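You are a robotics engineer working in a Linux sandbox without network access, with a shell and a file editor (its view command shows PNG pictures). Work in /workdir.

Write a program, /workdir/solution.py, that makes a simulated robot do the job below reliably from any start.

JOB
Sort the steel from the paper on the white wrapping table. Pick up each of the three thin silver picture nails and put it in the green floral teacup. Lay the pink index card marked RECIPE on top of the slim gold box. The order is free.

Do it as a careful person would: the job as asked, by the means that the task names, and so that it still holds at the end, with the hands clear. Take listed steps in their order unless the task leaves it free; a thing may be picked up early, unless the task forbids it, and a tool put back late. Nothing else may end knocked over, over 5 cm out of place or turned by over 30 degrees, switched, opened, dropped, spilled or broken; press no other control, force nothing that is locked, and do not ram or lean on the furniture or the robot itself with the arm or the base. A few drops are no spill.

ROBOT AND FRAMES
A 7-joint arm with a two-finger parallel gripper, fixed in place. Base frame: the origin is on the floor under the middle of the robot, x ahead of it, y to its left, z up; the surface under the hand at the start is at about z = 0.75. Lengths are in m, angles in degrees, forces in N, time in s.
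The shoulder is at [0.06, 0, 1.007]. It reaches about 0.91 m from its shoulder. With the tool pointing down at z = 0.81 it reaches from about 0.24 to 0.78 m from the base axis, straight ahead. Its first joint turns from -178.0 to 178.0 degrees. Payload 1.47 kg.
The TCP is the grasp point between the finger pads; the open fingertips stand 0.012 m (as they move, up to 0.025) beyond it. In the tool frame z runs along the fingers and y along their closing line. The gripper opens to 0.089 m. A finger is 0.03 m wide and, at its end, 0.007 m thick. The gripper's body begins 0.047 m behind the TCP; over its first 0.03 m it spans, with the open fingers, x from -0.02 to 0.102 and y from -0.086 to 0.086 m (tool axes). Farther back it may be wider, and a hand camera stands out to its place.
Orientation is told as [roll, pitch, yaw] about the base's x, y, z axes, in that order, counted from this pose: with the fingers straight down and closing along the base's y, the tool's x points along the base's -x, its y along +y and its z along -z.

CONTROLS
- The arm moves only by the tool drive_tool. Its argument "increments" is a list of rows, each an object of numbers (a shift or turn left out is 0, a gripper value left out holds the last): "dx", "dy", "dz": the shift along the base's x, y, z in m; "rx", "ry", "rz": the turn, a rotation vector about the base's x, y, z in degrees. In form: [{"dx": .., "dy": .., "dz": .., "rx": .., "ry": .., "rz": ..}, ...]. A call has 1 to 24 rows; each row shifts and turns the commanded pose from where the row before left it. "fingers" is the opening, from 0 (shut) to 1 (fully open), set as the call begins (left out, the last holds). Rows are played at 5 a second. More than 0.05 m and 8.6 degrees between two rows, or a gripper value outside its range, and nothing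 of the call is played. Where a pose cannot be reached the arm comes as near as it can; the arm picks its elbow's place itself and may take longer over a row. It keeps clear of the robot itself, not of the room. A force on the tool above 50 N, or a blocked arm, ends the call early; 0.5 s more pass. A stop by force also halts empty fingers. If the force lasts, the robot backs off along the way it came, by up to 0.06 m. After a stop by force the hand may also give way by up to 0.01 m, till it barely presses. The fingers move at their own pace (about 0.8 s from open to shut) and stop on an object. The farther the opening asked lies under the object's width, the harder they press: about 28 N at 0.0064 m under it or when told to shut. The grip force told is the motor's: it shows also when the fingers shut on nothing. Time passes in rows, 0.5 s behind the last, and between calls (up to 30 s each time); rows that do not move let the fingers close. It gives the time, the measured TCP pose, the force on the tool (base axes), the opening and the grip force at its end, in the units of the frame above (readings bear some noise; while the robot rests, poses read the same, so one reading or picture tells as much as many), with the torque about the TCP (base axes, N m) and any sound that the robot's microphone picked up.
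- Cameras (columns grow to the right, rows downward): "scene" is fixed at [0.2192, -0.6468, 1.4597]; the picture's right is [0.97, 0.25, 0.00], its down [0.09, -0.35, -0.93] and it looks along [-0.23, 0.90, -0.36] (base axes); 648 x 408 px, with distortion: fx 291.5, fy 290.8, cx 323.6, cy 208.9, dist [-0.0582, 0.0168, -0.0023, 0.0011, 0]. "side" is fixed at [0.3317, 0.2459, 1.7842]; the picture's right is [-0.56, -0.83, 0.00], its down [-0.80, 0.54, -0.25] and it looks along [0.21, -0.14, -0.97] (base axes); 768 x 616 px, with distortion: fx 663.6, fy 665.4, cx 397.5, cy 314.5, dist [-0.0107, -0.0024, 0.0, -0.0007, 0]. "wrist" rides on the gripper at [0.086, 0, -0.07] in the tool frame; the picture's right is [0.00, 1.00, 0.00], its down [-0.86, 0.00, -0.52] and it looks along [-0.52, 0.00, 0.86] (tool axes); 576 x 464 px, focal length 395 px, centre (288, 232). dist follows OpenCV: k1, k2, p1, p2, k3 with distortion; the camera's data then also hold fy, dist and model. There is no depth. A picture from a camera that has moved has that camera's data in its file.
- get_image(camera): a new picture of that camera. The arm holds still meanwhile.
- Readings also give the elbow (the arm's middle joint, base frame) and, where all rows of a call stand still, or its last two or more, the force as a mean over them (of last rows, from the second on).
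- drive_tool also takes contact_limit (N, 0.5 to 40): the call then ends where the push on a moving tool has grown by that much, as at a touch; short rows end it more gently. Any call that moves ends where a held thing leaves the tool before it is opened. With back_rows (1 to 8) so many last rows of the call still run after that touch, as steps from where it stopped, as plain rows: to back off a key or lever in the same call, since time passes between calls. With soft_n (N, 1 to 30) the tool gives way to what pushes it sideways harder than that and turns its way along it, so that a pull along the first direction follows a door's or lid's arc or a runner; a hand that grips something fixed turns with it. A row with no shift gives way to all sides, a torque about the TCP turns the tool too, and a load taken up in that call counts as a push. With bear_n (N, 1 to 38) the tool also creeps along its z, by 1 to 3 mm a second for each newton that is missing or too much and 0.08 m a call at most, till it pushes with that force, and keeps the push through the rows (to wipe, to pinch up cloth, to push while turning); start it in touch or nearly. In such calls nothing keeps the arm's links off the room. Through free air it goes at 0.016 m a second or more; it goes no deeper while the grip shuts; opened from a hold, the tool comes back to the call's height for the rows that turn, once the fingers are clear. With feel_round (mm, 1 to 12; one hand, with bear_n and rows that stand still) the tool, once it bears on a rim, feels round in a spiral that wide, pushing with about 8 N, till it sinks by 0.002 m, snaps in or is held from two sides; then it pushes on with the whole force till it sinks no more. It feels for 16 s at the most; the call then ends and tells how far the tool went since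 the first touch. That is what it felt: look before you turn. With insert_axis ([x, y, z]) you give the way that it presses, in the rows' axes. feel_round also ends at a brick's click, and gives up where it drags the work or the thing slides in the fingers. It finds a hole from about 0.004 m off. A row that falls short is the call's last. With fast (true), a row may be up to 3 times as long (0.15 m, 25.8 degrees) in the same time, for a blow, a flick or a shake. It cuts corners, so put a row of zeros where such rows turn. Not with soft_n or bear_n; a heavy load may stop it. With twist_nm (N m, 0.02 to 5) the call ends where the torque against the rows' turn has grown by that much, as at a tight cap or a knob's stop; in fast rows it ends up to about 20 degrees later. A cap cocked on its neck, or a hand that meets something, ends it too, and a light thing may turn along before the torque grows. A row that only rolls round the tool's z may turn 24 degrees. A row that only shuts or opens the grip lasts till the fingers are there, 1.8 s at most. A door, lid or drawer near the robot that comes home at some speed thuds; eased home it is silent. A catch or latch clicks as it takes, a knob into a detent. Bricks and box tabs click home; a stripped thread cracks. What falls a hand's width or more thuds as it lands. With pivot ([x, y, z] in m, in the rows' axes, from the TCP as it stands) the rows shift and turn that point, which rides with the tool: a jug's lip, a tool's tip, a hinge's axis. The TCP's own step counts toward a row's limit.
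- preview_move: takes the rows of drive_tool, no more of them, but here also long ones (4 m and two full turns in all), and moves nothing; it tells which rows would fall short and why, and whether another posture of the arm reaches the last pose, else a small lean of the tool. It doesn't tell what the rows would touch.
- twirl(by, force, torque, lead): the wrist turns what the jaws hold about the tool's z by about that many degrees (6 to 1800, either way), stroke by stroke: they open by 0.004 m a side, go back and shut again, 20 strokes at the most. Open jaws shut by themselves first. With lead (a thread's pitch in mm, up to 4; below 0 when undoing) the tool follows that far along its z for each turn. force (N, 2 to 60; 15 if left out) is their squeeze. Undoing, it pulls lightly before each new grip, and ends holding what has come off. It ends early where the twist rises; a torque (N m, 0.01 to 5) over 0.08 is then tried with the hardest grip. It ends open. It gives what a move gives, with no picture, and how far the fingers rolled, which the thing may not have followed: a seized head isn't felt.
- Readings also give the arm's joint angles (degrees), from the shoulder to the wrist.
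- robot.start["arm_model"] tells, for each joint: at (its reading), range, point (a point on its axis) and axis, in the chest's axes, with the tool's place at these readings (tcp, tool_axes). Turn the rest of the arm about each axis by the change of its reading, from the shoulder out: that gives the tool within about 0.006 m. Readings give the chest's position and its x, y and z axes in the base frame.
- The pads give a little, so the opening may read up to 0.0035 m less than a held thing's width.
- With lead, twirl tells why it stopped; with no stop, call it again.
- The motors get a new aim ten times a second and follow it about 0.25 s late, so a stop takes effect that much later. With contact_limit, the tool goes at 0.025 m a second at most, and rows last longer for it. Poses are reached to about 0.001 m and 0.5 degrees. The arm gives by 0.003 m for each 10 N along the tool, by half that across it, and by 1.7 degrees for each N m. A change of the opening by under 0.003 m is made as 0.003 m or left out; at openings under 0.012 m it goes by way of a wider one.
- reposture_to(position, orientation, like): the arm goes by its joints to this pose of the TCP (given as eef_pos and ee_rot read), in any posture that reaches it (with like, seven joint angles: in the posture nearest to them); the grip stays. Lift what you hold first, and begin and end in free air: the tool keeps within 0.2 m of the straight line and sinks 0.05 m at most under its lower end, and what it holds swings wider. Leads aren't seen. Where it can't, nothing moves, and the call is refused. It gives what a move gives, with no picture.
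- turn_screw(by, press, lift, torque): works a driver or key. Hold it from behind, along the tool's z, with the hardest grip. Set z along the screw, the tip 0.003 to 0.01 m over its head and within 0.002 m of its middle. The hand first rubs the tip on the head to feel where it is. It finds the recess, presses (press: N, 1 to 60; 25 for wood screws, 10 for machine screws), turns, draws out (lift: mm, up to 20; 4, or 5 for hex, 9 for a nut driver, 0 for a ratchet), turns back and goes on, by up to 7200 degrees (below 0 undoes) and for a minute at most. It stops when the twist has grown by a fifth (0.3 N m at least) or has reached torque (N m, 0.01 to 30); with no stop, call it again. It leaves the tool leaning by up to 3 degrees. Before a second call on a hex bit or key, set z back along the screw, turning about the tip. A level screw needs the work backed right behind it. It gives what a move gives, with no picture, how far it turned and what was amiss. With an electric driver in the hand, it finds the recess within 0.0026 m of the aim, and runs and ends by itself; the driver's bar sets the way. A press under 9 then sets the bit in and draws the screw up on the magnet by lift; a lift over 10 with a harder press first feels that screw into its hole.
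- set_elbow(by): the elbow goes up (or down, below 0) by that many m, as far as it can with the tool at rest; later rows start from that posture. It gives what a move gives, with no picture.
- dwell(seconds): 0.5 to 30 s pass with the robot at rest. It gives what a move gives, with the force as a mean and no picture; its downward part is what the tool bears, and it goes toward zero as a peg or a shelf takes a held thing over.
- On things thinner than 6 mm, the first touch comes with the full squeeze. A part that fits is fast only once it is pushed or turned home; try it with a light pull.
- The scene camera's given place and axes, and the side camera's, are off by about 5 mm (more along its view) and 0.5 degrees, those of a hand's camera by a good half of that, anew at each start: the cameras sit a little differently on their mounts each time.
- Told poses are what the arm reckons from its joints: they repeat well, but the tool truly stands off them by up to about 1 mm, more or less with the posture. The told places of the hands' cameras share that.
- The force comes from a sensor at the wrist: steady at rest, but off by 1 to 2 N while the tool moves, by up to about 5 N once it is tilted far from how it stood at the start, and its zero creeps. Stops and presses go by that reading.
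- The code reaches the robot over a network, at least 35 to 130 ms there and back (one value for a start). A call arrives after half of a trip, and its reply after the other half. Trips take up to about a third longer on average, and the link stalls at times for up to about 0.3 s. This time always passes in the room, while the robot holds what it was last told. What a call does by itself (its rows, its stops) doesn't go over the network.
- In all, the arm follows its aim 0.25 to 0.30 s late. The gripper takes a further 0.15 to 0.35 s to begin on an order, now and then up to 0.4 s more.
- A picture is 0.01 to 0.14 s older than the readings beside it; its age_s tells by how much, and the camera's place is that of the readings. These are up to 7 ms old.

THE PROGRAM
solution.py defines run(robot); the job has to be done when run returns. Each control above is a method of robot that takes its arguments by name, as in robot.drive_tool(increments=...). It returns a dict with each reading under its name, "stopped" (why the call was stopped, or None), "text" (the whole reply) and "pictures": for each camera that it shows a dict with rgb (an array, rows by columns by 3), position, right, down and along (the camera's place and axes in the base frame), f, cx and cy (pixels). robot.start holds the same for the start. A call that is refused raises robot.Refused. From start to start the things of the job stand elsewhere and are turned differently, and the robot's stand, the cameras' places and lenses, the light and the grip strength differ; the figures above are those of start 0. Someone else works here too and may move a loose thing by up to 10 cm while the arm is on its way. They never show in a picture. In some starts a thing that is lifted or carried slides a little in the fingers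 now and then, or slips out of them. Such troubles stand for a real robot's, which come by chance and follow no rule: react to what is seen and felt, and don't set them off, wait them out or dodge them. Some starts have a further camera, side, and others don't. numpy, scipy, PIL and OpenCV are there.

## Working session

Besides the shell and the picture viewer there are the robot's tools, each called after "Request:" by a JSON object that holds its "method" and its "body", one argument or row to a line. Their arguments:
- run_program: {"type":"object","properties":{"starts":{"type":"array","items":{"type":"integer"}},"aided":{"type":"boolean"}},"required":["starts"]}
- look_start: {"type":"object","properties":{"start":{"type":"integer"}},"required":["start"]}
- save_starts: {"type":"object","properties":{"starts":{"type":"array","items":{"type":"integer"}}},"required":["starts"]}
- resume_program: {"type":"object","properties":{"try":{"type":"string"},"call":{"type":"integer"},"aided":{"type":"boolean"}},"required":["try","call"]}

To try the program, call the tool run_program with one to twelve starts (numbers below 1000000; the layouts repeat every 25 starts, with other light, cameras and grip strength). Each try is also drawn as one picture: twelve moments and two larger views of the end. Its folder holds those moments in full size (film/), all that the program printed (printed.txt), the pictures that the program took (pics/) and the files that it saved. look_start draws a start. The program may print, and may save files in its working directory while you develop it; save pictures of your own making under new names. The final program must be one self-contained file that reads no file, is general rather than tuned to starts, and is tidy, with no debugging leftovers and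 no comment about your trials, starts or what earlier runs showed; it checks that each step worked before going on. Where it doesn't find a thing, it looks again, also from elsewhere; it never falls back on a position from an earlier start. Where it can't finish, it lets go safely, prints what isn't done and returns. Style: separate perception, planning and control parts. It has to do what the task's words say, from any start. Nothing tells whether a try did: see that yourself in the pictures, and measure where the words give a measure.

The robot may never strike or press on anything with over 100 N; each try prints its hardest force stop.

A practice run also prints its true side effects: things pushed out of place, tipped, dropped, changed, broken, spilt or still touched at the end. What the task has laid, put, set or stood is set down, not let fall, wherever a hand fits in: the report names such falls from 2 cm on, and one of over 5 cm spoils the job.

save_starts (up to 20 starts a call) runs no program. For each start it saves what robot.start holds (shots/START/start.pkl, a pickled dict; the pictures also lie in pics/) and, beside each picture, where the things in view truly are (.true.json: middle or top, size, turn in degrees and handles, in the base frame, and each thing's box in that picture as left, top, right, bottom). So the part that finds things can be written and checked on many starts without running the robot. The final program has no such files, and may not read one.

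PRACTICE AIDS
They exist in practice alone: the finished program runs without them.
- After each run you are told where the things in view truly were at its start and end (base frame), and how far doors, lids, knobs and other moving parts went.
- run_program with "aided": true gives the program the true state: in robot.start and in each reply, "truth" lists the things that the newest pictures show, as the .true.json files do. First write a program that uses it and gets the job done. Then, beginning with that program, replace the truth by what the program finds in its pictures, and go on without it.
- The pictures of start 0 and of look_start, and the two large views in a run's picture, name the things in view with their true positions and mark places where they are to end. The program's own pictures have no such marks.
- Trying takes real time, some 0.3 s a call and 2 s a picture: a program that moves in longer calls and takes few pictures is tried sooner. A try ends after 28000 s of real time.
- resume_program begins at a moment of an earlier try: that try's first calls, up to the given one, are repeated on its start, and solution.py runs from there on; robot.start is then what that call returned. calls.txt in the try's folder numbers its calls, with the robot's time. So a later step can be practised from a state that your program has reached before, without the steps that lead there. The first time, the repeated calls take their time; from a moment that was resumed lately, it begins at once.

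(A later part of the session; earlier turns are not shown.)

```bash
cd /workdir && cat src/a_common.py src/b_photo.py src/c_nails.py
```

```text
"""Put three picture nails into the teacup and lay the index card on the gold box.

The nails are pinched from above and lowered into the cup. The card is too thin to be
pinched off the table, so it is pushed part way over the table's edge, taken by its faces
with a level hand, and lowered onto the box. Everything is found with the wrist camera.

A hand pose is [x, y, z, heading, lean, roll]: the TCP, the bearing of the hand's camera
side, the swing of the fingers toward that side, and the roll about the tool's x.
"""
import contextlib
import itertools
from collections import namedtuple

import cv2
import numpy as np
from scipy import ndimage, optimize, stats
from scipy.spatial.transform import Rotation

# ======================================================================================
# The things of the job and the robot (m, degrees)
# ======================================================================================

TABLE_Z = 0.75
CARD_SIZE = (0.127, 0.076, 0.0023)
CARD_HALF_SIZE = np.array(CARD_SIZE[:2]) / 2
BOX_SIZE = (0.125, 0.060, 0.016)
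CUP_RADIUS, CUP_HEIGHT, CUP_HANDLE_REACH = 0.039, 0.056, 0.068
RIM_Z = TABLE_Z + CUP_HEIGHT
NAIL_COUNT = 3
NAIL_LENGTHS = (0.034, 0.086)
NAIL_THICKNESS, LONG_NAIL = 0.004, 0.062
NAIL_Z = TABLE_Z + NAIL_THICKNESS / 2

# Heights over the table: taken for flat and for bulky things, and kept by the travelling hand.
FLAT_HEIGHT, TALL_HEIGHT, CRUISING_HEIGHT = 0.016, 0.155, 0.08

SHOULDER, SHOULDER_Z = np.array([0.06, 0.0]), 1.007
WRIST_LENGTH, WRIST_OFFSET, WRIST_SPANS = 0.247, 0.076, (0.15, 0.638)
HALF_TURN = Rotation.from_euler("z", 180, degrees=True)
MAX_ROWS, EMPTY_STEP, LOADED_STEP = 24, 0.044, 0.03
FULL_OPENING, FINGER_HALF_WIDTH = 0.089, 0.015
CAMERA_IN_TOOL = np.array([0.086, 0.0, -0.07])
CAMERA_SLANT = 31.0
FINGERTIPS_IN_CAMERA, FINGERTIP_SPACING = np.array([0.0, 0.0186, 0.1032]), 0.0958

# Openings are shares of the full one. The dock is where the card is taken: its middle lies
# DOCK_INSET inside the table's edge, within a span of y in which the arm can hold the hand level.
PUSH_OPENING, PUSH_GAP = 0.5, 0.007
DRAG_OPENING, DRAG_LENGTH = 0.25, 0.075
DOCK_INSET, DOCK_SPAN = 0.031, (0.41, 0.57)
CARD_OPENING, CARD_PITCH = 0.35, 28.0

# A thing that was seen: its middle, bearing and length, and how clearly it showed.
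Item = namedtuple("Item", "xy yaw length score")


def unit(bearing):
    angle = np.radians(bearing)
    return np.stack([np.cos(angle), np.sin(angle)], axis=-1)


def bearing_of(vector):
    return float(np.degrees(np.arctan2(vector[1], vector[0])))


def azimuth(point):
    return bearing_of(np.asarray(point[:2]) - SHOULDER)


def wrap(angle, period=360.0):
    return (angle + period / 2) % period - period / 2


def distance(a, b):
    return float(np.linalg.norm(np.asarray(a[:2]) - np.asarray(b[:2])))


def tool_axes(pose):
    turn = Rotation.from_euler("ZYX", [pose[3], -pose[4], pose[5]], degrees=True)
    return turn.as_matrix() * [1, -1, -1]


def pose_placing(tool_point, point, heading, lean=0.0, roll=0.0):
    """The hand pose that brings a point of the tool frame to a point of the room."""
    pose = np.array([0.0, 0.0, 0.0, heading, lean, roll])
    pose[:3] = np.asarray(point) - tool_axes(pose) @ tool_point
    return pose


def raised(pose, by):
    return pose + [0, 0, by, 0, 0, 0]


def shifted(pose, xy):
    return pose + [xy[0], xy[1], 0, 0, 0, 0]


def fingertip_reach(width):
    """How far the fingertips stand beyond the TCP at an opening."""
    return float(np.interp(width, [0, 0.013, 0.027, 0.053, 0.07, 0.089],
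                           [0.0247, 0.0253, 0.0251, 0.0226, 0.019, 0.0125]))


def box_corners(low, high):
    return np.array(list(itertools.product(*zip(low, high))))


def inset(xy, edge):
    """How far points lie inside an edge of the table."""
    return (xy - edge.xy) @ unit(edge.yaw)


def slab_distance(xy, slab, size):
    """How far points lie outside a slab's outline (below zero: inside)."""
    local = (xy - slab.xy) @ np.array([unit(slab.yaw), unit(slab.yaw + 90)]).T
    return (np.abs(local) - np.array(size[:2]) / 2).max(axis=-1)


# ======================================================================================
# Perception
# ======================================================================================

Calibration = namedtuple("Calibration", "white shift")
UNCALIBRATED = Calibration(np.zeros(3), np.zeros(3))


class Grid:
    """A raster over a level patch of the room: rows run along x, columns along y."""

    def __init__(self, low, high, cell):
        self.low, self.cell = np.array(low, float), cell
        self.shape = tuple(np.maximum(np.ceil((np.array(high) - self.low) / cell), 2).astype(int))

    @classmethod
    def around(cls, xy, radius, cell):
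        return cls(np.asarray(xy) - radius, np.asarray(xy) + radius, cell)

    def points(self):
        return self.place(np.stack(np.indices(self.shape), axis=-1))

    def place(self, index):
        return self.low + np.asarray(index) * self.cell

    def read(self, layer, xy, outside=0.0):
        index = np.rint((xy - self.low) / self.cell).astype(int)
        inside = ((index >= 0) & (index < self.shape)).all(axis=-1)
        index = np.clip(index, 0, np.array(self.shape) - 1)
        return np.where(inside, layer[index[..., 0], index[..., 1]], outside)


ROOM = Grid((0.0, -0.8), (1.05, 0.95), 0.004)


class Photo:
    """A wrist picture in log colour, which can be read at points of the room."""

    def __init__(self, picture, finger_width, calibration=UNCALIBRATED):
        self.axes = np.array([picture["right"], picture["down"], picture["along"]], float)
        self.position = np.array(picture["position"], float) + calibration.shift @ self.axes
        self.focal, self.centre = picture["f"], np.array([picture["cx"], picture["cy"]])
        self.colour = np.float32(np.log(picture["rgb"] + 4.0) - calibration.white)
        self.clear = self._clear_of_fingers(finger_width, calibration.shift)

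    def _clear_of_fingers(self, width, shift):
        slant = np.radians(CAMERA_SLANT)
        axes = np.array([[0, 1, 0], [-np.cos(slant), 0, -np.sin(slant)],
                         [-np.sin(slant), 0, np.cos(slant)]])
        inner, tip = width / 2, fingertip_reach(width)
        parts = [box_corners((-0.010, inner, tip - 0.02), (0.010, inner + 0.007, tip)),
                 box_corners((-0.016, inner, tip - 0.05), (0.016, inner + 0.012, tip - 0.018)),
                 box_corners((-0.012, inner, tip - 0.07), (0.012, inner + 0.04, tip - 0.055))]
        hidden = np.zeros(self.colour.shape[:2], np.uint8)
        for side, (a, b) in itertools.product((1, -1), ((0, 1), (1, 2))):
            seen = (np.vstack([parts[a], parts[b]]) * [1, side, 1] - CAMERA_IN_TOOL) @ axes.T - shift
            pixels = self.centre + self.focal * seen[:, :2] / seen[:, 2:]
            cv2.fillConvexPoly(hidden, cv2.convexHull(pixels.astype(np.int32)), 1)
        return 1 - cv2.dilate(hidden, disc(10))

    def pixels(self, xy, z):
        offset = np.concatenate([xy - self.position[:2],
                                 np.full(xy.shape[:-1] + (1,), z - self.position[2])], axis=-1)
        seen = offset @ self.axes.T
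        pixels = self.centre + self.focal * seen[..., :2] / np.maximum(seen[..., 2:], 1e-3)
        return np.where(seen[..., 2:] > 0.02, np.clip(pixels, -9999, 9999), -99).astype(np.float32)

    def read(self, layer, xy, z):
        """A picture-sized layer, read at a 2-D array of level points."""
        return cv2.remap(layer, self.pixels(xy, z), None, cv2.INTER_LINEAR,
                         borderMode=cv2.BORDER_REPLICATE)

    def sees(self, xy, z):
        return cv2.remap(self.clear, self.pixels(xy, z), None, cv2.INTER_NEAREST) > 0

    def pixels_across(self, length):
        return length * self.focal / (self.position[2] - TABLE_Z)

    def footprint(self, z, cell, limit=0.36):
        """A grid over what the picture shows of a level plane, near the camera."""
        rows, columns = self.clear.shape
        corners = (box_corners((0, 0), (columns, rows)) - self.centre) / self.focal
        rays = np.c_[corners, np.ones(4)] @ self.axes
        reach = rays[:, :2] * (self.position[2] - z) / np.maximum(-rays[:, 2:], 0.05)
        hits = self.position[:2] + np.clip(reach, -limit, limit)
        return Grid(hits.min(axis=0), hits.max(axis=0), cell)

    def tints(self, blur=0.8):
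        """Redness and blueness against the table's white, and the brightness against its light."""
        red, green, blue = cv2.split(cv2.GaussianBlur(self.colour, (0, 0), blur))
        light = (red + green + blue) / 3
        return red - green, blue - green, light - np.float32(np.percentile(light[::4, ::4], 90))


def disc(radius):
    return cv2.getStructuringElement(cv2.MORPH_ELLIPSE, (2 * radius + 1, 2 * radius + 1))


def opened(mask, radius):
    """A mask without its parts that are thinner than a disc."""
    return cv2.morphologyEx(np.uint8(mask), cv2.MORPH_OPEN, disc(radius)) > 0


def closed(mask, radius):
    """A mask with its gaps filled that are thinner than a disc."""
    return cv2.morphologyEx(np.uint8(mask), cv2.MORPH_CLOSE, disc(radius)) > 0


def table_white(photos):
    """The colour cast of the table top: the commonest tint among the bright pixels."""
    samples = []
    for photo in photos:
        red, blue, light = (layer[photo.clear > 0][::7] for layer in photo.tints(2.0))
        samples.append(np.c_[red, blue][light > -0.35])
    samples = np.vstack(samples)
    tint = np.median(samples, axis=0)
    for spread in (0.15, 0.08, 0.05):
        near = np.abs(samples - tint).max(axis=1) < spread
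        if near.any():
            tint = samples[near].mean(axis=0)
    return np.array([tint[0], 0.0, tint[1]])


def camera_shift(photos):
    """How far the camera sits off its told place, from where it sees the open fingertips."""
    dark = np.median([photo.tints()[2] for photo in photos], axis=0) < -0.6
    photo = photos[0]
    dark &= cv2.erode(photo.clear, disc(14)) == 0
    tips = []
    for side in (-1, 1):
        rows, columns = np.nonzero(dark & (side * (np.arange(dark.shape[1]) - photo.centre[0]) > 0))
        if len(rows) < 1000:
            return np.zeros(3)
        tips.append([columns[rows < rows.min() + 6].mean(), rows.min()])
    rays = (np.array(tips) - photo.centre) / photo.focal
    seen = np.r_[rays.mean(axis=0), 1] * FINGERTIP_SPACING / (rays[1, 0] - rays[0, 0])
    shift = FINGERTIPS_IN_CAMERA - seen
    return shift if np.linalg.norm(shift) < 0.013 and abs(tips[0][1] - tips[1][1]) < 6 else np.zeros(3)


def calibrate(pictures):
    """Colour cast and camera place, from pictures of the table taken with the hand open."""
    photos = [Photo(picture, FULL_OPENING) for picture in pictures]
    return Calibration(table_white(photos), camera_shift(photos))


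def mosaic(photos, layers, z):
    """Where on the room's grid any of the pictures has its layer set."""
    points = ROOM.points()
    return np.any([(photo.read(layer, points, z) > 0.5) & photo.sees(points, z)
                   for photo, layer in zip(photos, layers)], axis=0)


def strip(xy, yaw, along, across):
    """Level points in rows along a direction and columns across it."""
    return xy + along[:, None, None] * unit(yaw) + across[None, :, None] * unit(yaw + 90)


def steel_layer(photo):
    """High on grey steel and its shadow; the top's brown seams and chips cancel out."""
    red, blue, light = photo.tints(1.2)
    return blue - red - 0.25 * light


def ridge_seeds(photo, steel):
    """Places and directions where a short straight ridge of steel stands out."""
    grid = photo.footprint(NAIL_Z, 0.0015)
    points = grid.points()
    flat = cv2.GaussianBlur(photo.read(steel, points, NAIL_Z), (0, 0), 0.8)
    offsets = (np.stack(np.indices((25, 25)), axis=-1) - 12) * grid.cell
    yaws = np.arange(0, 180, 9.0)
    responses = []
    for yaw in yaws:
        kernel = np.exp(-(offsets @ unit(yaw + 90) / grid.cell) ** 2)
        kernel *= np.abs(offsets @ unit(yaw)) < 0.016
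        line = cv2.filter2D(flat, -1, np.float32(kernel / kernel.sum()))
        step = np.rint(unit(yaw + 90) * 0.008 / grid.cell).astype(int)
        responses.append(line - np.maximum(np.roll(line, step, (0, 1)), np.roll(line, -step, (0, 1))))
    best = np.max(responses, axis=0) * photo.sees(points, NAIL_Z)
    peaks = np.argwhere((best == ndimage.maximum_filter(best, 9)) & (best > 0.022))
    return [(grid.place(peak), yaws[np.argmax([r[tuple(peak)] for r in responses])]) for peak in peaks]


def trace_nail(photo, steel, xy, yaw):
    """Follow a ridge to both ends. It is a nail if it is as long as one and lies on the top."""
    along, across = np.arange(-100, 101) * 0.001, np.arange(-11, 12) * 0.001
    core, flanks = np.abs(across) < 0.0035, (across < -0.0075, across > 0.0075)
    central = np.abs(along) < 0.015
    for _ in range(3):
        patch = photo.read(steel, strip(xy, yaw, along, across), NAIL_Z)
        ground = np.maximum(*(patch[:, flank].mean(axis=1) for flank in flanks))
        ridge = ndimage.gaussian_filter1d(patch[:, core].mean(axis=1) - ground, 1.5)
        between_brown_things = ground < np.median(ground[central]) - 0.12
        ridge[between_brown_things] = 0
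        strength = np.median(ridge[central])
        gain = np.clip(ridge / max(strength, 0.01), 0, 1) - 0.45
        first, last = 100 - np.argmax(np.cumsum(gain[100::-1])), 100 + np.argmax(np.cumsum(gain[100:]))
        if last - first < 20:
            return None
        span = slice(first, last + 1)
        weight = np.maximum(patch[span] - ground[span, None] - strength / 3, 0) * (np.abs(across) < 0.007)
        mass = weight.sum(axis=1) + 1e-6
        slope, shift = np.polyfit(along[span], weight @ across / mass, 1, w=np.sqrt(mass))
        middle = along[span].mean()
        xy = xy + middle * unit(yaw) + (shift + slope * middle) * unit(yaw + 90)
        yaw += np.degrees(np.arctan(slope))
    nail = Item(xy, wrap(yaw, 180), along[last] - along[first], strength)
    even = np.percentile(ridge[span], 20) > 0.5 * strength
    return nail if even and NAIL_LENGTHS[0] < nail.length < NAIL_LENGTHS[1] else None


def darkest_line(photo, nail):
    """How much darker a line along a nail is than both its sides; a soft shadow has none."""
    points = strip(nail.xy, nail.yaw, np.linspace(-0.5, 0.5, 33) * nail.length, np.arange(-12, 13) * 0.001)
    light = np.median(photo.read(photo.colour, points, NAIL_Z).mean(axis=2), axis=0)
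    return max(min(light[i - 7:i].max(), light[i + 1:i + 8].max()) - light[i] for i in range(7, 18))


def looks_like_nail(photo, nail):
    """Wholly in view, sharply drawn, grey rather than brown, and with table top on either side.

    A seam may run along one side, so each side is judged by its brighter half.
    """
    along = np.linspace(-0.5, 0.5, 41) * (nail.length + 0.008)
    body, left, right = (strip(nail.xy, nail.yaw, along, np.arange(*span) * 0.001)
                         for span in ((-3, 4), (8, 16), (-15, -7)))
    shank = np.median(photo.read(photo.colour, body, NAIL_Z), axis=(0, 1))
    sides = [photo.read(photo.colour, side, NAIL_Z) for side in (left, right)]
    sides = np.array([np.median(side[side[..., 1] >= np.median(side[..., 1])], axis=0) for side in sides])
    change = shank - sides.mean(axis=0)
    return bool(photo.sees(body, NAIL_Z).all()
                and darkest_line(photo, nail) > 0.08
                and np.abs(sides - sides[:, [1]]).max() < 0.07
                and abs(sides[0, 1] - sides[1, 1]) < 0.3
                and np.abs(shank - shank[1]).max() < 0.09
                and change[0] - change[2] < 0.02 + 0.13 * abs(change[1]))


def find_nails(photos, cup, edge):
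    """The nails that lie on the open table top, the clearest first."""
    sightings = []
    for photo in photos:
        steel, bare = steel_layer(photo), bare_layer(photo)
        for xy, yaw in ridge_seeds(photo, steel):
            if photo.read(bare, xy[None, None], NAIL_Z).item() < 0.5 or inset(xy, edge) < 0.012:
                continue
            nail = trace_nail(photo, steel, xy, yaw)
            if (nail and nail.score > 0.027 and looks_like_nail(photo, nail)
                    and not behind_cup(photo, cup, nail.xy, 0.014)):
                sightings.append(nail)
    nails = []
    for nail in sorted(sightings, key=lambda n: -n.score * min(n.length, 0.042)):
        if not any(same_nail(nail, other) for other in nails):
            nails.append(nail)
    return nails


def mismatch(a, b):
    return distance(a.xy, b.xy) + abs(a.length - b.length)


def could_be(a, b):
    """Whether two sightings can be of one nail: in its old place, or moved and of its old length."""
    shift = distance(a.xy, b.xy)
    return shift < 0.03 or (shift < 0.13 and abs(a.length - b.length) < 0.015)


def same_nail(a, b):
    offset = a.xy - b.xy
    return (abs(offset @ unit(b.yaw + 90)) < 0.006 and abs(offset @ unit(b.yaw)) < 0.03
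            and abs(wrap(a.yaw - b.yaw, 180)) < 20)
```

```bash
cd /workdir && cat src/d_things.py src/e_table.py src/g_control.py
```

```text
def pink_layer(photo):
    red, blue, _ = photo.tints()
    mask = (red > 0.22) & (red < 0.62) & (blue > 0.1) & (blue < 0.9 * red + 0.03)
    return cv2.morphologyEx(np.float32(mask), cv2.MORPH_CLOSE, disc(5))


def gold_layer(photo):
    red, blue, _ = photo.tints()
    mask = (blue < -0.5) & (red > -0.03) & (red < 0.02 - 0.2 * blue)
    pattern = int(np.clip(photo.pixels_across(0.015), 4, 40))
    return cv2.morphologyEx(np.float32(mask), cv2.MORPH_CLOSE, disc(pattern))


def green_layer(photo):
    return np.clip(-photo.tints(0.6)[0], -0.02, 0.1)


def fit_slab(photos, layers, size, top, xy):
    """The place of a flat block of known size whose outline best matches a coloured patch."""
    grid = Grid.around(xy, 0.11, 0.002)
    points = grid.points()
    views = []
    for photo, layer in zip(photos, layers):
        seen = photo.sees(points, top)
        patch = photo.read(layer, points, top)[seen]
        if patch.sum() > 20:
            foot_shift = (photo.position[:2] - xy) * size[2] / (photo.position[2] - top + size[2])
            views.append((points[seen], patch, foot_shift))

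    def covers(place):
        axes = np.array([unit(place[2]), unit(place[2] + 90)]).T
        for seen_points, patch, foot_shift in views:
            shift = foot_shift @ axes
            local = (seen_points - place[:2]) @ axes - shift / 2
            outside = (np.abs(local) - (np.array(size[:2]) + np.abs(shift)) / 2).max(axis=1)
            yield np.clip(0.5 - outside / 0.003, 0, 1), patch

    def misfit(place):
        return sum(cover @ (1 - 2 * patch) for cover, patch in covers(place))

    def descend(start):
        simplex = np.vstack([start, start + np.diag([0.01, 0.01, 10])])
        return optimize.minimize(misfit, start, method="Nelder-Mead",
                                 options=dict(initial_simplex=simplex, xatol=0.02, fatol=0.5))

    starts = sorted((np.r_[xy, yaw] for yaw in range(0, 180, 15)), key=misfit)[:2]
    best = min(map(descend, starts), key=lambda fit: fit.fun).x
    both, either, outline = np.array([(cover @ patch, np.maximum(cover, patch).sum(), cover.sum())
                                      for cover, patch in covers(best)]).T
    shown = min(outline.max() * grid.cell ** 2 / (0.8 * size[0] * size[1]), 1.0)
    return Item(best[:2], wrap(best[2], 180), size[0], shown * both.sum() / either.sum())


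def find_slab(photos, colour_layer, size, base):
    layers = [colour_layer(photo) for photo in photos]
    top = base + size[2]
    patches = np.uint8(opened(mosaic(photos, layers, top), 2))
    _, _, measures, centres = cv2.connectedComponentsWithStats(patches)
    shares = measures[1:, cv2.CC_STAT_AREA] * ROOM.cell ** 2 / (size[0] * size[1])
    fits = [fit_slab(photos, layers, size, top, ROOM.place(centre[::-1]))
            for centre, share in zip(centres[1:], shares) if 0.3 < share < 2.0]
    return max((fit for fit in fits if fit.score > 0.5), key=lambda fit: fit.score, default=None)


def find_card(photos, base=TABLE_Z):
    return find_slab(photos, pink_layer, CARD_SIZE, base)


def find_box(photos):
    return find_slab(photos, gold_layer, BOX_SIZE, TABLE_Z)


def find_cup(photos):
    """The cup by the thin green ring of its rim. Its yaw is the handle's bearing, if seen."""
    return max(filter(None, map(find_rim, photos)), key=lambda cup: cup.score, default=None)


def find_rim(photo):
    green = green_layer(photo)
    grid = photo.footprint(RIM_Z, 0.001, limit=0.3)
    points = grid.points()
    seen = np.float32(photo.sees(points, RIM_Z))
    flat = photo.read(green, points, RIM_Z) * seen
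    radii = np.hypot(*(np.indices((103, 103)) - 51)) * grid.cell

    def ring_mean(radius):
        kernel = np.float32(np.exp(-((radii - radius) / 0.0015) ** 2))
        total, share = (cv2.filter2D(layer, -1, kernel / kernel.sum(), borderType=cv2.BORDER_CONSTANT)
                        for layer in (flat, seen))
        return total / np.maximum(share, 0.6)

    beside = np.maximum(ring_mean(CUP_RADIUS - 0.006), ring_mean(CUP_RADIUS + 0.009))
    response = ring_mean(CUP_RADIUS) - beside
    peak = np.unravel_index(np.argmax(response), response.shape)
    if response[peak] < 0.024:
        return None
    xy, bearings = grid.place(peak), np.arange(0, 360, 5.0)
    spokes = xy + np.linspace(0.05, 0.058, 5)[:, None, None] * unit(bearings)
    handle = (photo.read(green, spokes, RIM_Z - 0.01) * photo.sees(spokes, RIM_Z - 0.01)).mean(axis=0)
    whole = photo.sees(xy + CUP_RADIUS * unit(bearings)[None], RIM_Z).mean()
    yaw = bearings[np.argmax(handle)] if handle.max() > 0.05 else None
    return Item(xy, yaw, 2 * CUP_RADIUS, response[peak] * whole)


def rim_in_place(photo, cup):
    """Whether a close picture shows green where the cup's rim should be."""
    rim = cup.xy + CUP_RADIUS * unit(np.arange(0, 360, 5.0))[None]
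    near_green = cv2.dilate(cv2.GaussianBlur(green_layer(photo), (0, 0), 1.5), disc(14))
    seen = photo.sees(rim, RIM_Z) | (photo.read(photo.tints(3.0)[2], rim, RIM_Z) > -0.7)
    green = photo.read(near_green, rim, RIM_Z)[seen] > 0.05
    return green.sum() >= 24 and green.mean() > 0.75


def behind_cup(photo, cup, xy, margin):
    """Whether the line of sight to points of the table passes through the cup."""
    if cup is None:
        return np.zeros(xy.shape[:-1], bool)
    slant = (photo.position[:2] - xy) / (photo.position[2] - TABLE_Z)
    return np.any([np.linalg.norm(xy + height * slant - cup.xy, axis=-1) < radius + margin
                   for height, radius in ((0.017, 0.03), (0.036, 0.036), (CUP_HEIGHT, 0.04))], axis=0)


def bare_layer(photo):
    """The open table top, with the card on it: the main stretch that has its colour."""
    red, blue, light = photo.tints(1.2)
    broad_red, broad_blue, broad_light = (
        cv2.medianBlur(np.uint8(np.clip(layer * scale + 128, 0, 255)), 9) / scale - 128 / scale
        for layer, scale in ((red, 250), (blue, 250), (light, 60)))
    plain = ((np.abs(red) < 0.2) & (np.abs(broad_red) < 0.08) & (broad_blue > -0.2) & (broad_blue < 0.1)
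             & (broad_light > -0.9))
    plain = np.uint8(plain) | cv2.dilate(np.uint8(pink_layer(photo)), disc(4))
    labels, _ = ndimage.label(plain & photo.clear)
    nearness = np.indices(labels.shape)[0].ravel() ** 2.0
    stretch = labels == 1 + np.argmax(np.bincount(labels.ravel(), nearness, minlength=2)[1:])
    holes, _ = ndimage.label(~stretch)
    speck = photo.pixels_across(0.018) ** 2
    return np.float32(stretch | (np.bincount(holes.ravel()) < speck)[holes])


def floor_layer(photo):
    """The orange-brown of the floor, which the flat tags on the table share."""
    red, blue, _ = photo.tints(1.2)
    return cv2.morphologyEx(np.float32((red > 0.12) & (blue < -0.25)), cv2.MORPH_OPEN, disc(5))


def cream_layer(photo):
    """Cream paper: yellower than the table top, and brighter than a warm shadow."""
    _, blue, light = photo.tints(2.5)
    return np.float32(opened((blue < -0.055) & (light > -0.17), 8))


def bulky_layer(photo, bare):
    """Large things. Their tops may be as white as the table, so each fills its convex hull."""
    low = np.max([floor_layer(photo), gold_layer(photo), opened(pink_layer(photo), 10)], axis=0)
    things = np.uint8((bare < 0.5) | (photo.tints(0.6)[0] > 0.2))
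    things &= photo.clear & (cv2.dilate(low, disc(9)) < 0.5)
    labels, count = ndimage.label(cv2.dilate(things, disc(int(photo.pixels_across(0.01)))))
    hulls = np.zeros_like(bare)
    for label in range(1, count + 1):
        hull = cv2.convexHull(cv2.findNonZero(things & (labels == label)))
        if cv2.contourArea(hull) > photo.pixels_across(0.13) ** 2:
            cv2.fillConvexPoly(hulls, hull, 1)
    return hulls


def find_edge(photos):
    """The table's near edge to the left of the robot; its yaw points into the table."""
    grid = Grid((0.05, 0.3), (0.4, 0.66), 0.002)
    points, marks = grid.points(), []
    for photo in photos:
        bare = (photo.read(bare_layer(photo), points, TABLE_Z) > 0.5)
        seen = photo.sees(points, TABLE_Z)
        windows = np.lib.stride_tricks.sliding_window_view(np.where(seen, bare, 2), 24, axis=0)
        steps = np.argwhere((windows == np.repeat([0, 1], 12)).all(axis=-1))
        marks.extend(grid.place(steps + [11.5, 0]))
    if len(marks) < 30:
        return None
    x, y = np.array(marks).T
    slope = stats.theilslopes(x, y)[0]
    middle = np.array([np.median(x - slope * (y - y.mean())), y.mean()])
    return Item(middle, -np.degrees(np.arctan(slope)), np.ptp(y), len(marks))


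def signed_distance(mask):
    inside, outside = (cv2.distanceTransform(np.uint8(m), cv2.DIST_L2, 5) for m in (mask, ~mask))
    return np.clip(np.where(mask, 0.5 - inside, outside - 0.5) * ROOM.cell, -1, 1)


def clearance_over(distances, height, points):
    return np.maximum(ROOM.read(distances, points[..., :2], 1.0), points[..., 2] - TABLE_Z - height)


class TableMap:
    """How far each spot is from the things on the table: flat and tall ones, cup and card.

    A spot that no picture shows, or that the card hides, stays as on the earlier map.
    A spot that was never seen counts as tall.
    """

    def __init__(self, photos, edge, cup, box, card, earlier=None):
        self.edge, self.cup = edge, earlier and earlier.cup
        self.set_card(card)
        points = ROOM.points()
        on_top = self.inset(points) > 0.012
        hidden = (self.to_card < 0.008) & (earlier is not None)
        known, bare, bulky, near_cup = (np.zeros(ROOM.shape, bool) for _ in range(4))
        for photo in photos:
            in_view = photo.sees(points, TABLE_Z) & on_top & ~hidden
            seen = in_view & ~behind_cup(photo, cup, points, 0.012)
            top = bare_layer(photo)
            layers = top, floor_layer(photo), cream_layer(photo), bulky_layer(photo, top)
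            plain, brown, cream, large = (photo.read(layer, points, TABLE_Z) > 0.5 for layer in layers)
            known |= seen
            near_cup |= in_view & ~seen
            bare |= seen & plain & ~cream & ~large
            bulky |= seen & (large | opened(~plain & ~brown, 2))
        self.unseen = on_top & ~known & ~near_cup
        if earlier:
            bare |= ~known & (earlier.to_flat > 0)
            bulky |= ~known & earlier.tall
            self.unseen &= earlier.unseen
        flat = opened(on_top & ~bare & (bulky | ~near_cup), 1)
        off_box = slab_distance(points, box, BOX_SIZE) > 0.015 if box else on_top
        labels, _ = ndimage.label(closed(opened(bulky & off_box, 2), 6))
        self.tall = closed(np.isin(labels, labels[opened(bulky & off_box, 10)]) & (labels > 0), 10) & off_box
        tall = self.tall | (signed_distance(opened(self.unseen, 10)) < -0.02)
        self.to_flat, self.to_tall = signed_distance(flat | tall), signed_distance(tall)
        self.to_cup = np.ones(ROOM.shape)
        if cup or self.cup:
            self.set_cup(cup or self.cup)

    def set_card(self, card):
        self.to_card = slab_distance(ROOM.points(), card, CARD_SIZE) if card else np.ones(ROOM.shape)

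    def set_cup(self, cup):
        if cup.yaw is None and self.cup and distance(cup.xy, self.cup.xy) < 0.008:
            cup = cup._replace(yaw=self.cup.yaw)
        self.cup = cup
        offset = ROOM.points() - cup.xy
        if cup.yaw is None:
            self.to_cup = np.linalg.norm(offset, axis=-1) - CUP_HANDLE_REACH
        else:
            along = np.clip(offset @ unit(cup.yaw), 0, CUP_HANDLE_REACH - 0.005)
            to_handle = np.linalg.norm(offset - along[..., None] * unit(cup.yaw), axis=-1) - 0.006
            self.to_cup = np.minimum(np.linalg.norm(offset, axis=-1) - CUP_RADIUS - 0.002, to_handle)

    def inset(self, xy):
        return inset(xy, self.edge)

    def cup_clearance(self, points):
        return clearance_over(self.to_cup, CUP_HEIGHT, points)

    def clearance(self, points, with_cup=True):
        """How far points of the room are from the nearest thing."""
        room = np.minimum(clearance_over(self.to_flat, FLAT_HEIGHT, points),
                          clearance_over(self.to_tall, TALL_HEIGHT, points))
        return np.minimum(room, self.cup_clearance(points)) if with_cup else room


# ======================================================================================
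# Control
# ======================================================================================

class Setback(Exception):
    """A step did not work; the job looks again and tries anew."""


class Arm:
    """The robot's controls, in terms of hand poses."""

    def __init__(self, robot):
        self.robot, self.reading = robot, robot.start
        self.opening = self.width / FULL_OPENING
        self.load = None

    @property
    def width(self):
        return self.reading["gripper_width"]

    @property
    def pose(self):
        turn = Rotation.from_euler("xyz", self.reading["ee_rot"], degrees=True) * HALF_TURN
        heading, dip, roll = turn.as_euler("ZYX", degrees=True)
        return np.r_[self.reading["eef_pos"], heading, -dip, roll]

    def picture(self):
        return self.robot.get_image(camera="wrist")["pictures"]["wrist"]

    def square_up(self, pose):
        """Take up a pose on the spot, with the elbow and the wrist in one upright plane."""
        joints = self.reading["joint angles"]
        turn = Rotation.from_matrix(tool_axes(pose) * [-1, 1, -1])
        self.reading = self.robot.reposture_to(
            position=pose[:3].tolist(), orientation=turn.as_euler("xyz", degrees=True).tolist(),
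            like=[azimuth(pose), joints[1], 0, joints[3], 0, joints[5], 0])

    def face_outward(self):
        """Turn the camera away from the robot; from there the wrist can turn far both ways."""
        self.square_up(np.r_[self.pose[:3], azimuth(self.pose), 0, 0])

    def tidy_posture(self):
        if abs(self.reading["joint angles"][2]) > 25:
            with contextlib.suppress(self.robot.Refused):
                self.square_up(self.pose)

    def rows(self, poses):
        return [dict(zip(("dx", "dy", "dz", "rx", "ry", "rz"), map(float, row)))
                for row in increments([self.pose, *poses])]

    def can_follow(self, poses):
        spaced = poses[::-1][::len(poses) // MAX_ROWS + 1][::-1]
        try:
            return "fall short" not in self.robot.preview_move(increments=self.rows(spaced))["text"]
        except self.robot.Refused:
            return False

    def follow(self, poses, **options):
        """Drive through poses; tells whether something stopped the hand on the way."""
        rows = self.rows(poses)
        for first in range(0, len(rows), MAX_ROWS):
            self.reading = self.robot.drive_tool(increments=rows[first:first + MAX_ROWS], **options)
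            self.check_load()
            if self.reading["stopped"]:
                return True
        return False

    def move(self, goal, step=0.04):
        if self.follow(sweep(self.pose, goal, step)):
            raise Setback("the hand was stopped")

    def rise(self):
        """Lift the hand straight up till the fingers are clear of the cup's height."""
        lack = RIM_Z + 0.05 - self.pose[2]
        if lack > 0.005:
            self.move(drawn_into_reach(raised(self.pose, lack)), 0.02)

    def travel(self, goal, table, opening=None):
        """Go to a pose over the things on the table, setting empty fingers on the way."""
        options = {}
        if opening is not None and opening != self.opening:
            self.rise()
            self.opening = options["fingers"] = opening
        for _ in range(3):
            path = self.route_to(goal, table)
            if path and self.follow(path, **options):
                raise Setback("the hand was stopped")
            if alike(self.pose, goal):
                return
        raise Setback("a pose is out of reach")

    def route_to(self, goal, table):
        if self.load is None:
            return empty_route(self.pose, goal, table, hand_hull(self.opening))
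        return loaded_route(self.pose, goal, table, hand_hull(self.opening), self.load)

    def feel_to(self, goal, limit=3.0):
        """Creep toward a pose; tells whether the hand touched something first."""
        return self.follow(sweep(self.pose, goal, 0.0052), contact_limit=limit)

    def touch_table(self, pose):
        """Lower the fingertips till they touch, and make sure that it is the table."""
        touched = self.feel_to(raised(pose, -0.006))
        if not touched or self.pose[2] > pose[2] + 0.0035:
            raise Setback("the fingers did not land on the bare table")

    def slide(self, move, height, limit):
        """Go on along the table at a height over the touch; tells whether something was in the way."""
        lift = self.pose[2] + height - move.pose[2]
        return self.follow([raised(pose, lift) for pose in (move.pose, *move.onward)], contact_limit=limit)

    def grip(self, opening):
        self.opening = opening
        self.reading = self.robot.drive_tool(increments=[{"dx": 0.0}], fingers=opening)

    def pinch(self, thickness, outline):
        """Shut the fingers on a thing of a known thickness, whose outline then rides along."""
        opening = self.opening
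        self.grip(0.0)
        if not 0.5 * thickness < self.width < thickness + 0.003:
            self.grip(opening)
            raise Setback("the fingers did not get hold of it")
        self.load = outline

    def release(self, *openings):
        self.check_load()
        self.load = None
        for opening in openings:
            self.grip(opening)

    def check_load(self):
        if self.load is not None and self.width < 0.001:
            self.load = None
            raise Setback("it slipped out of the fingers")
```

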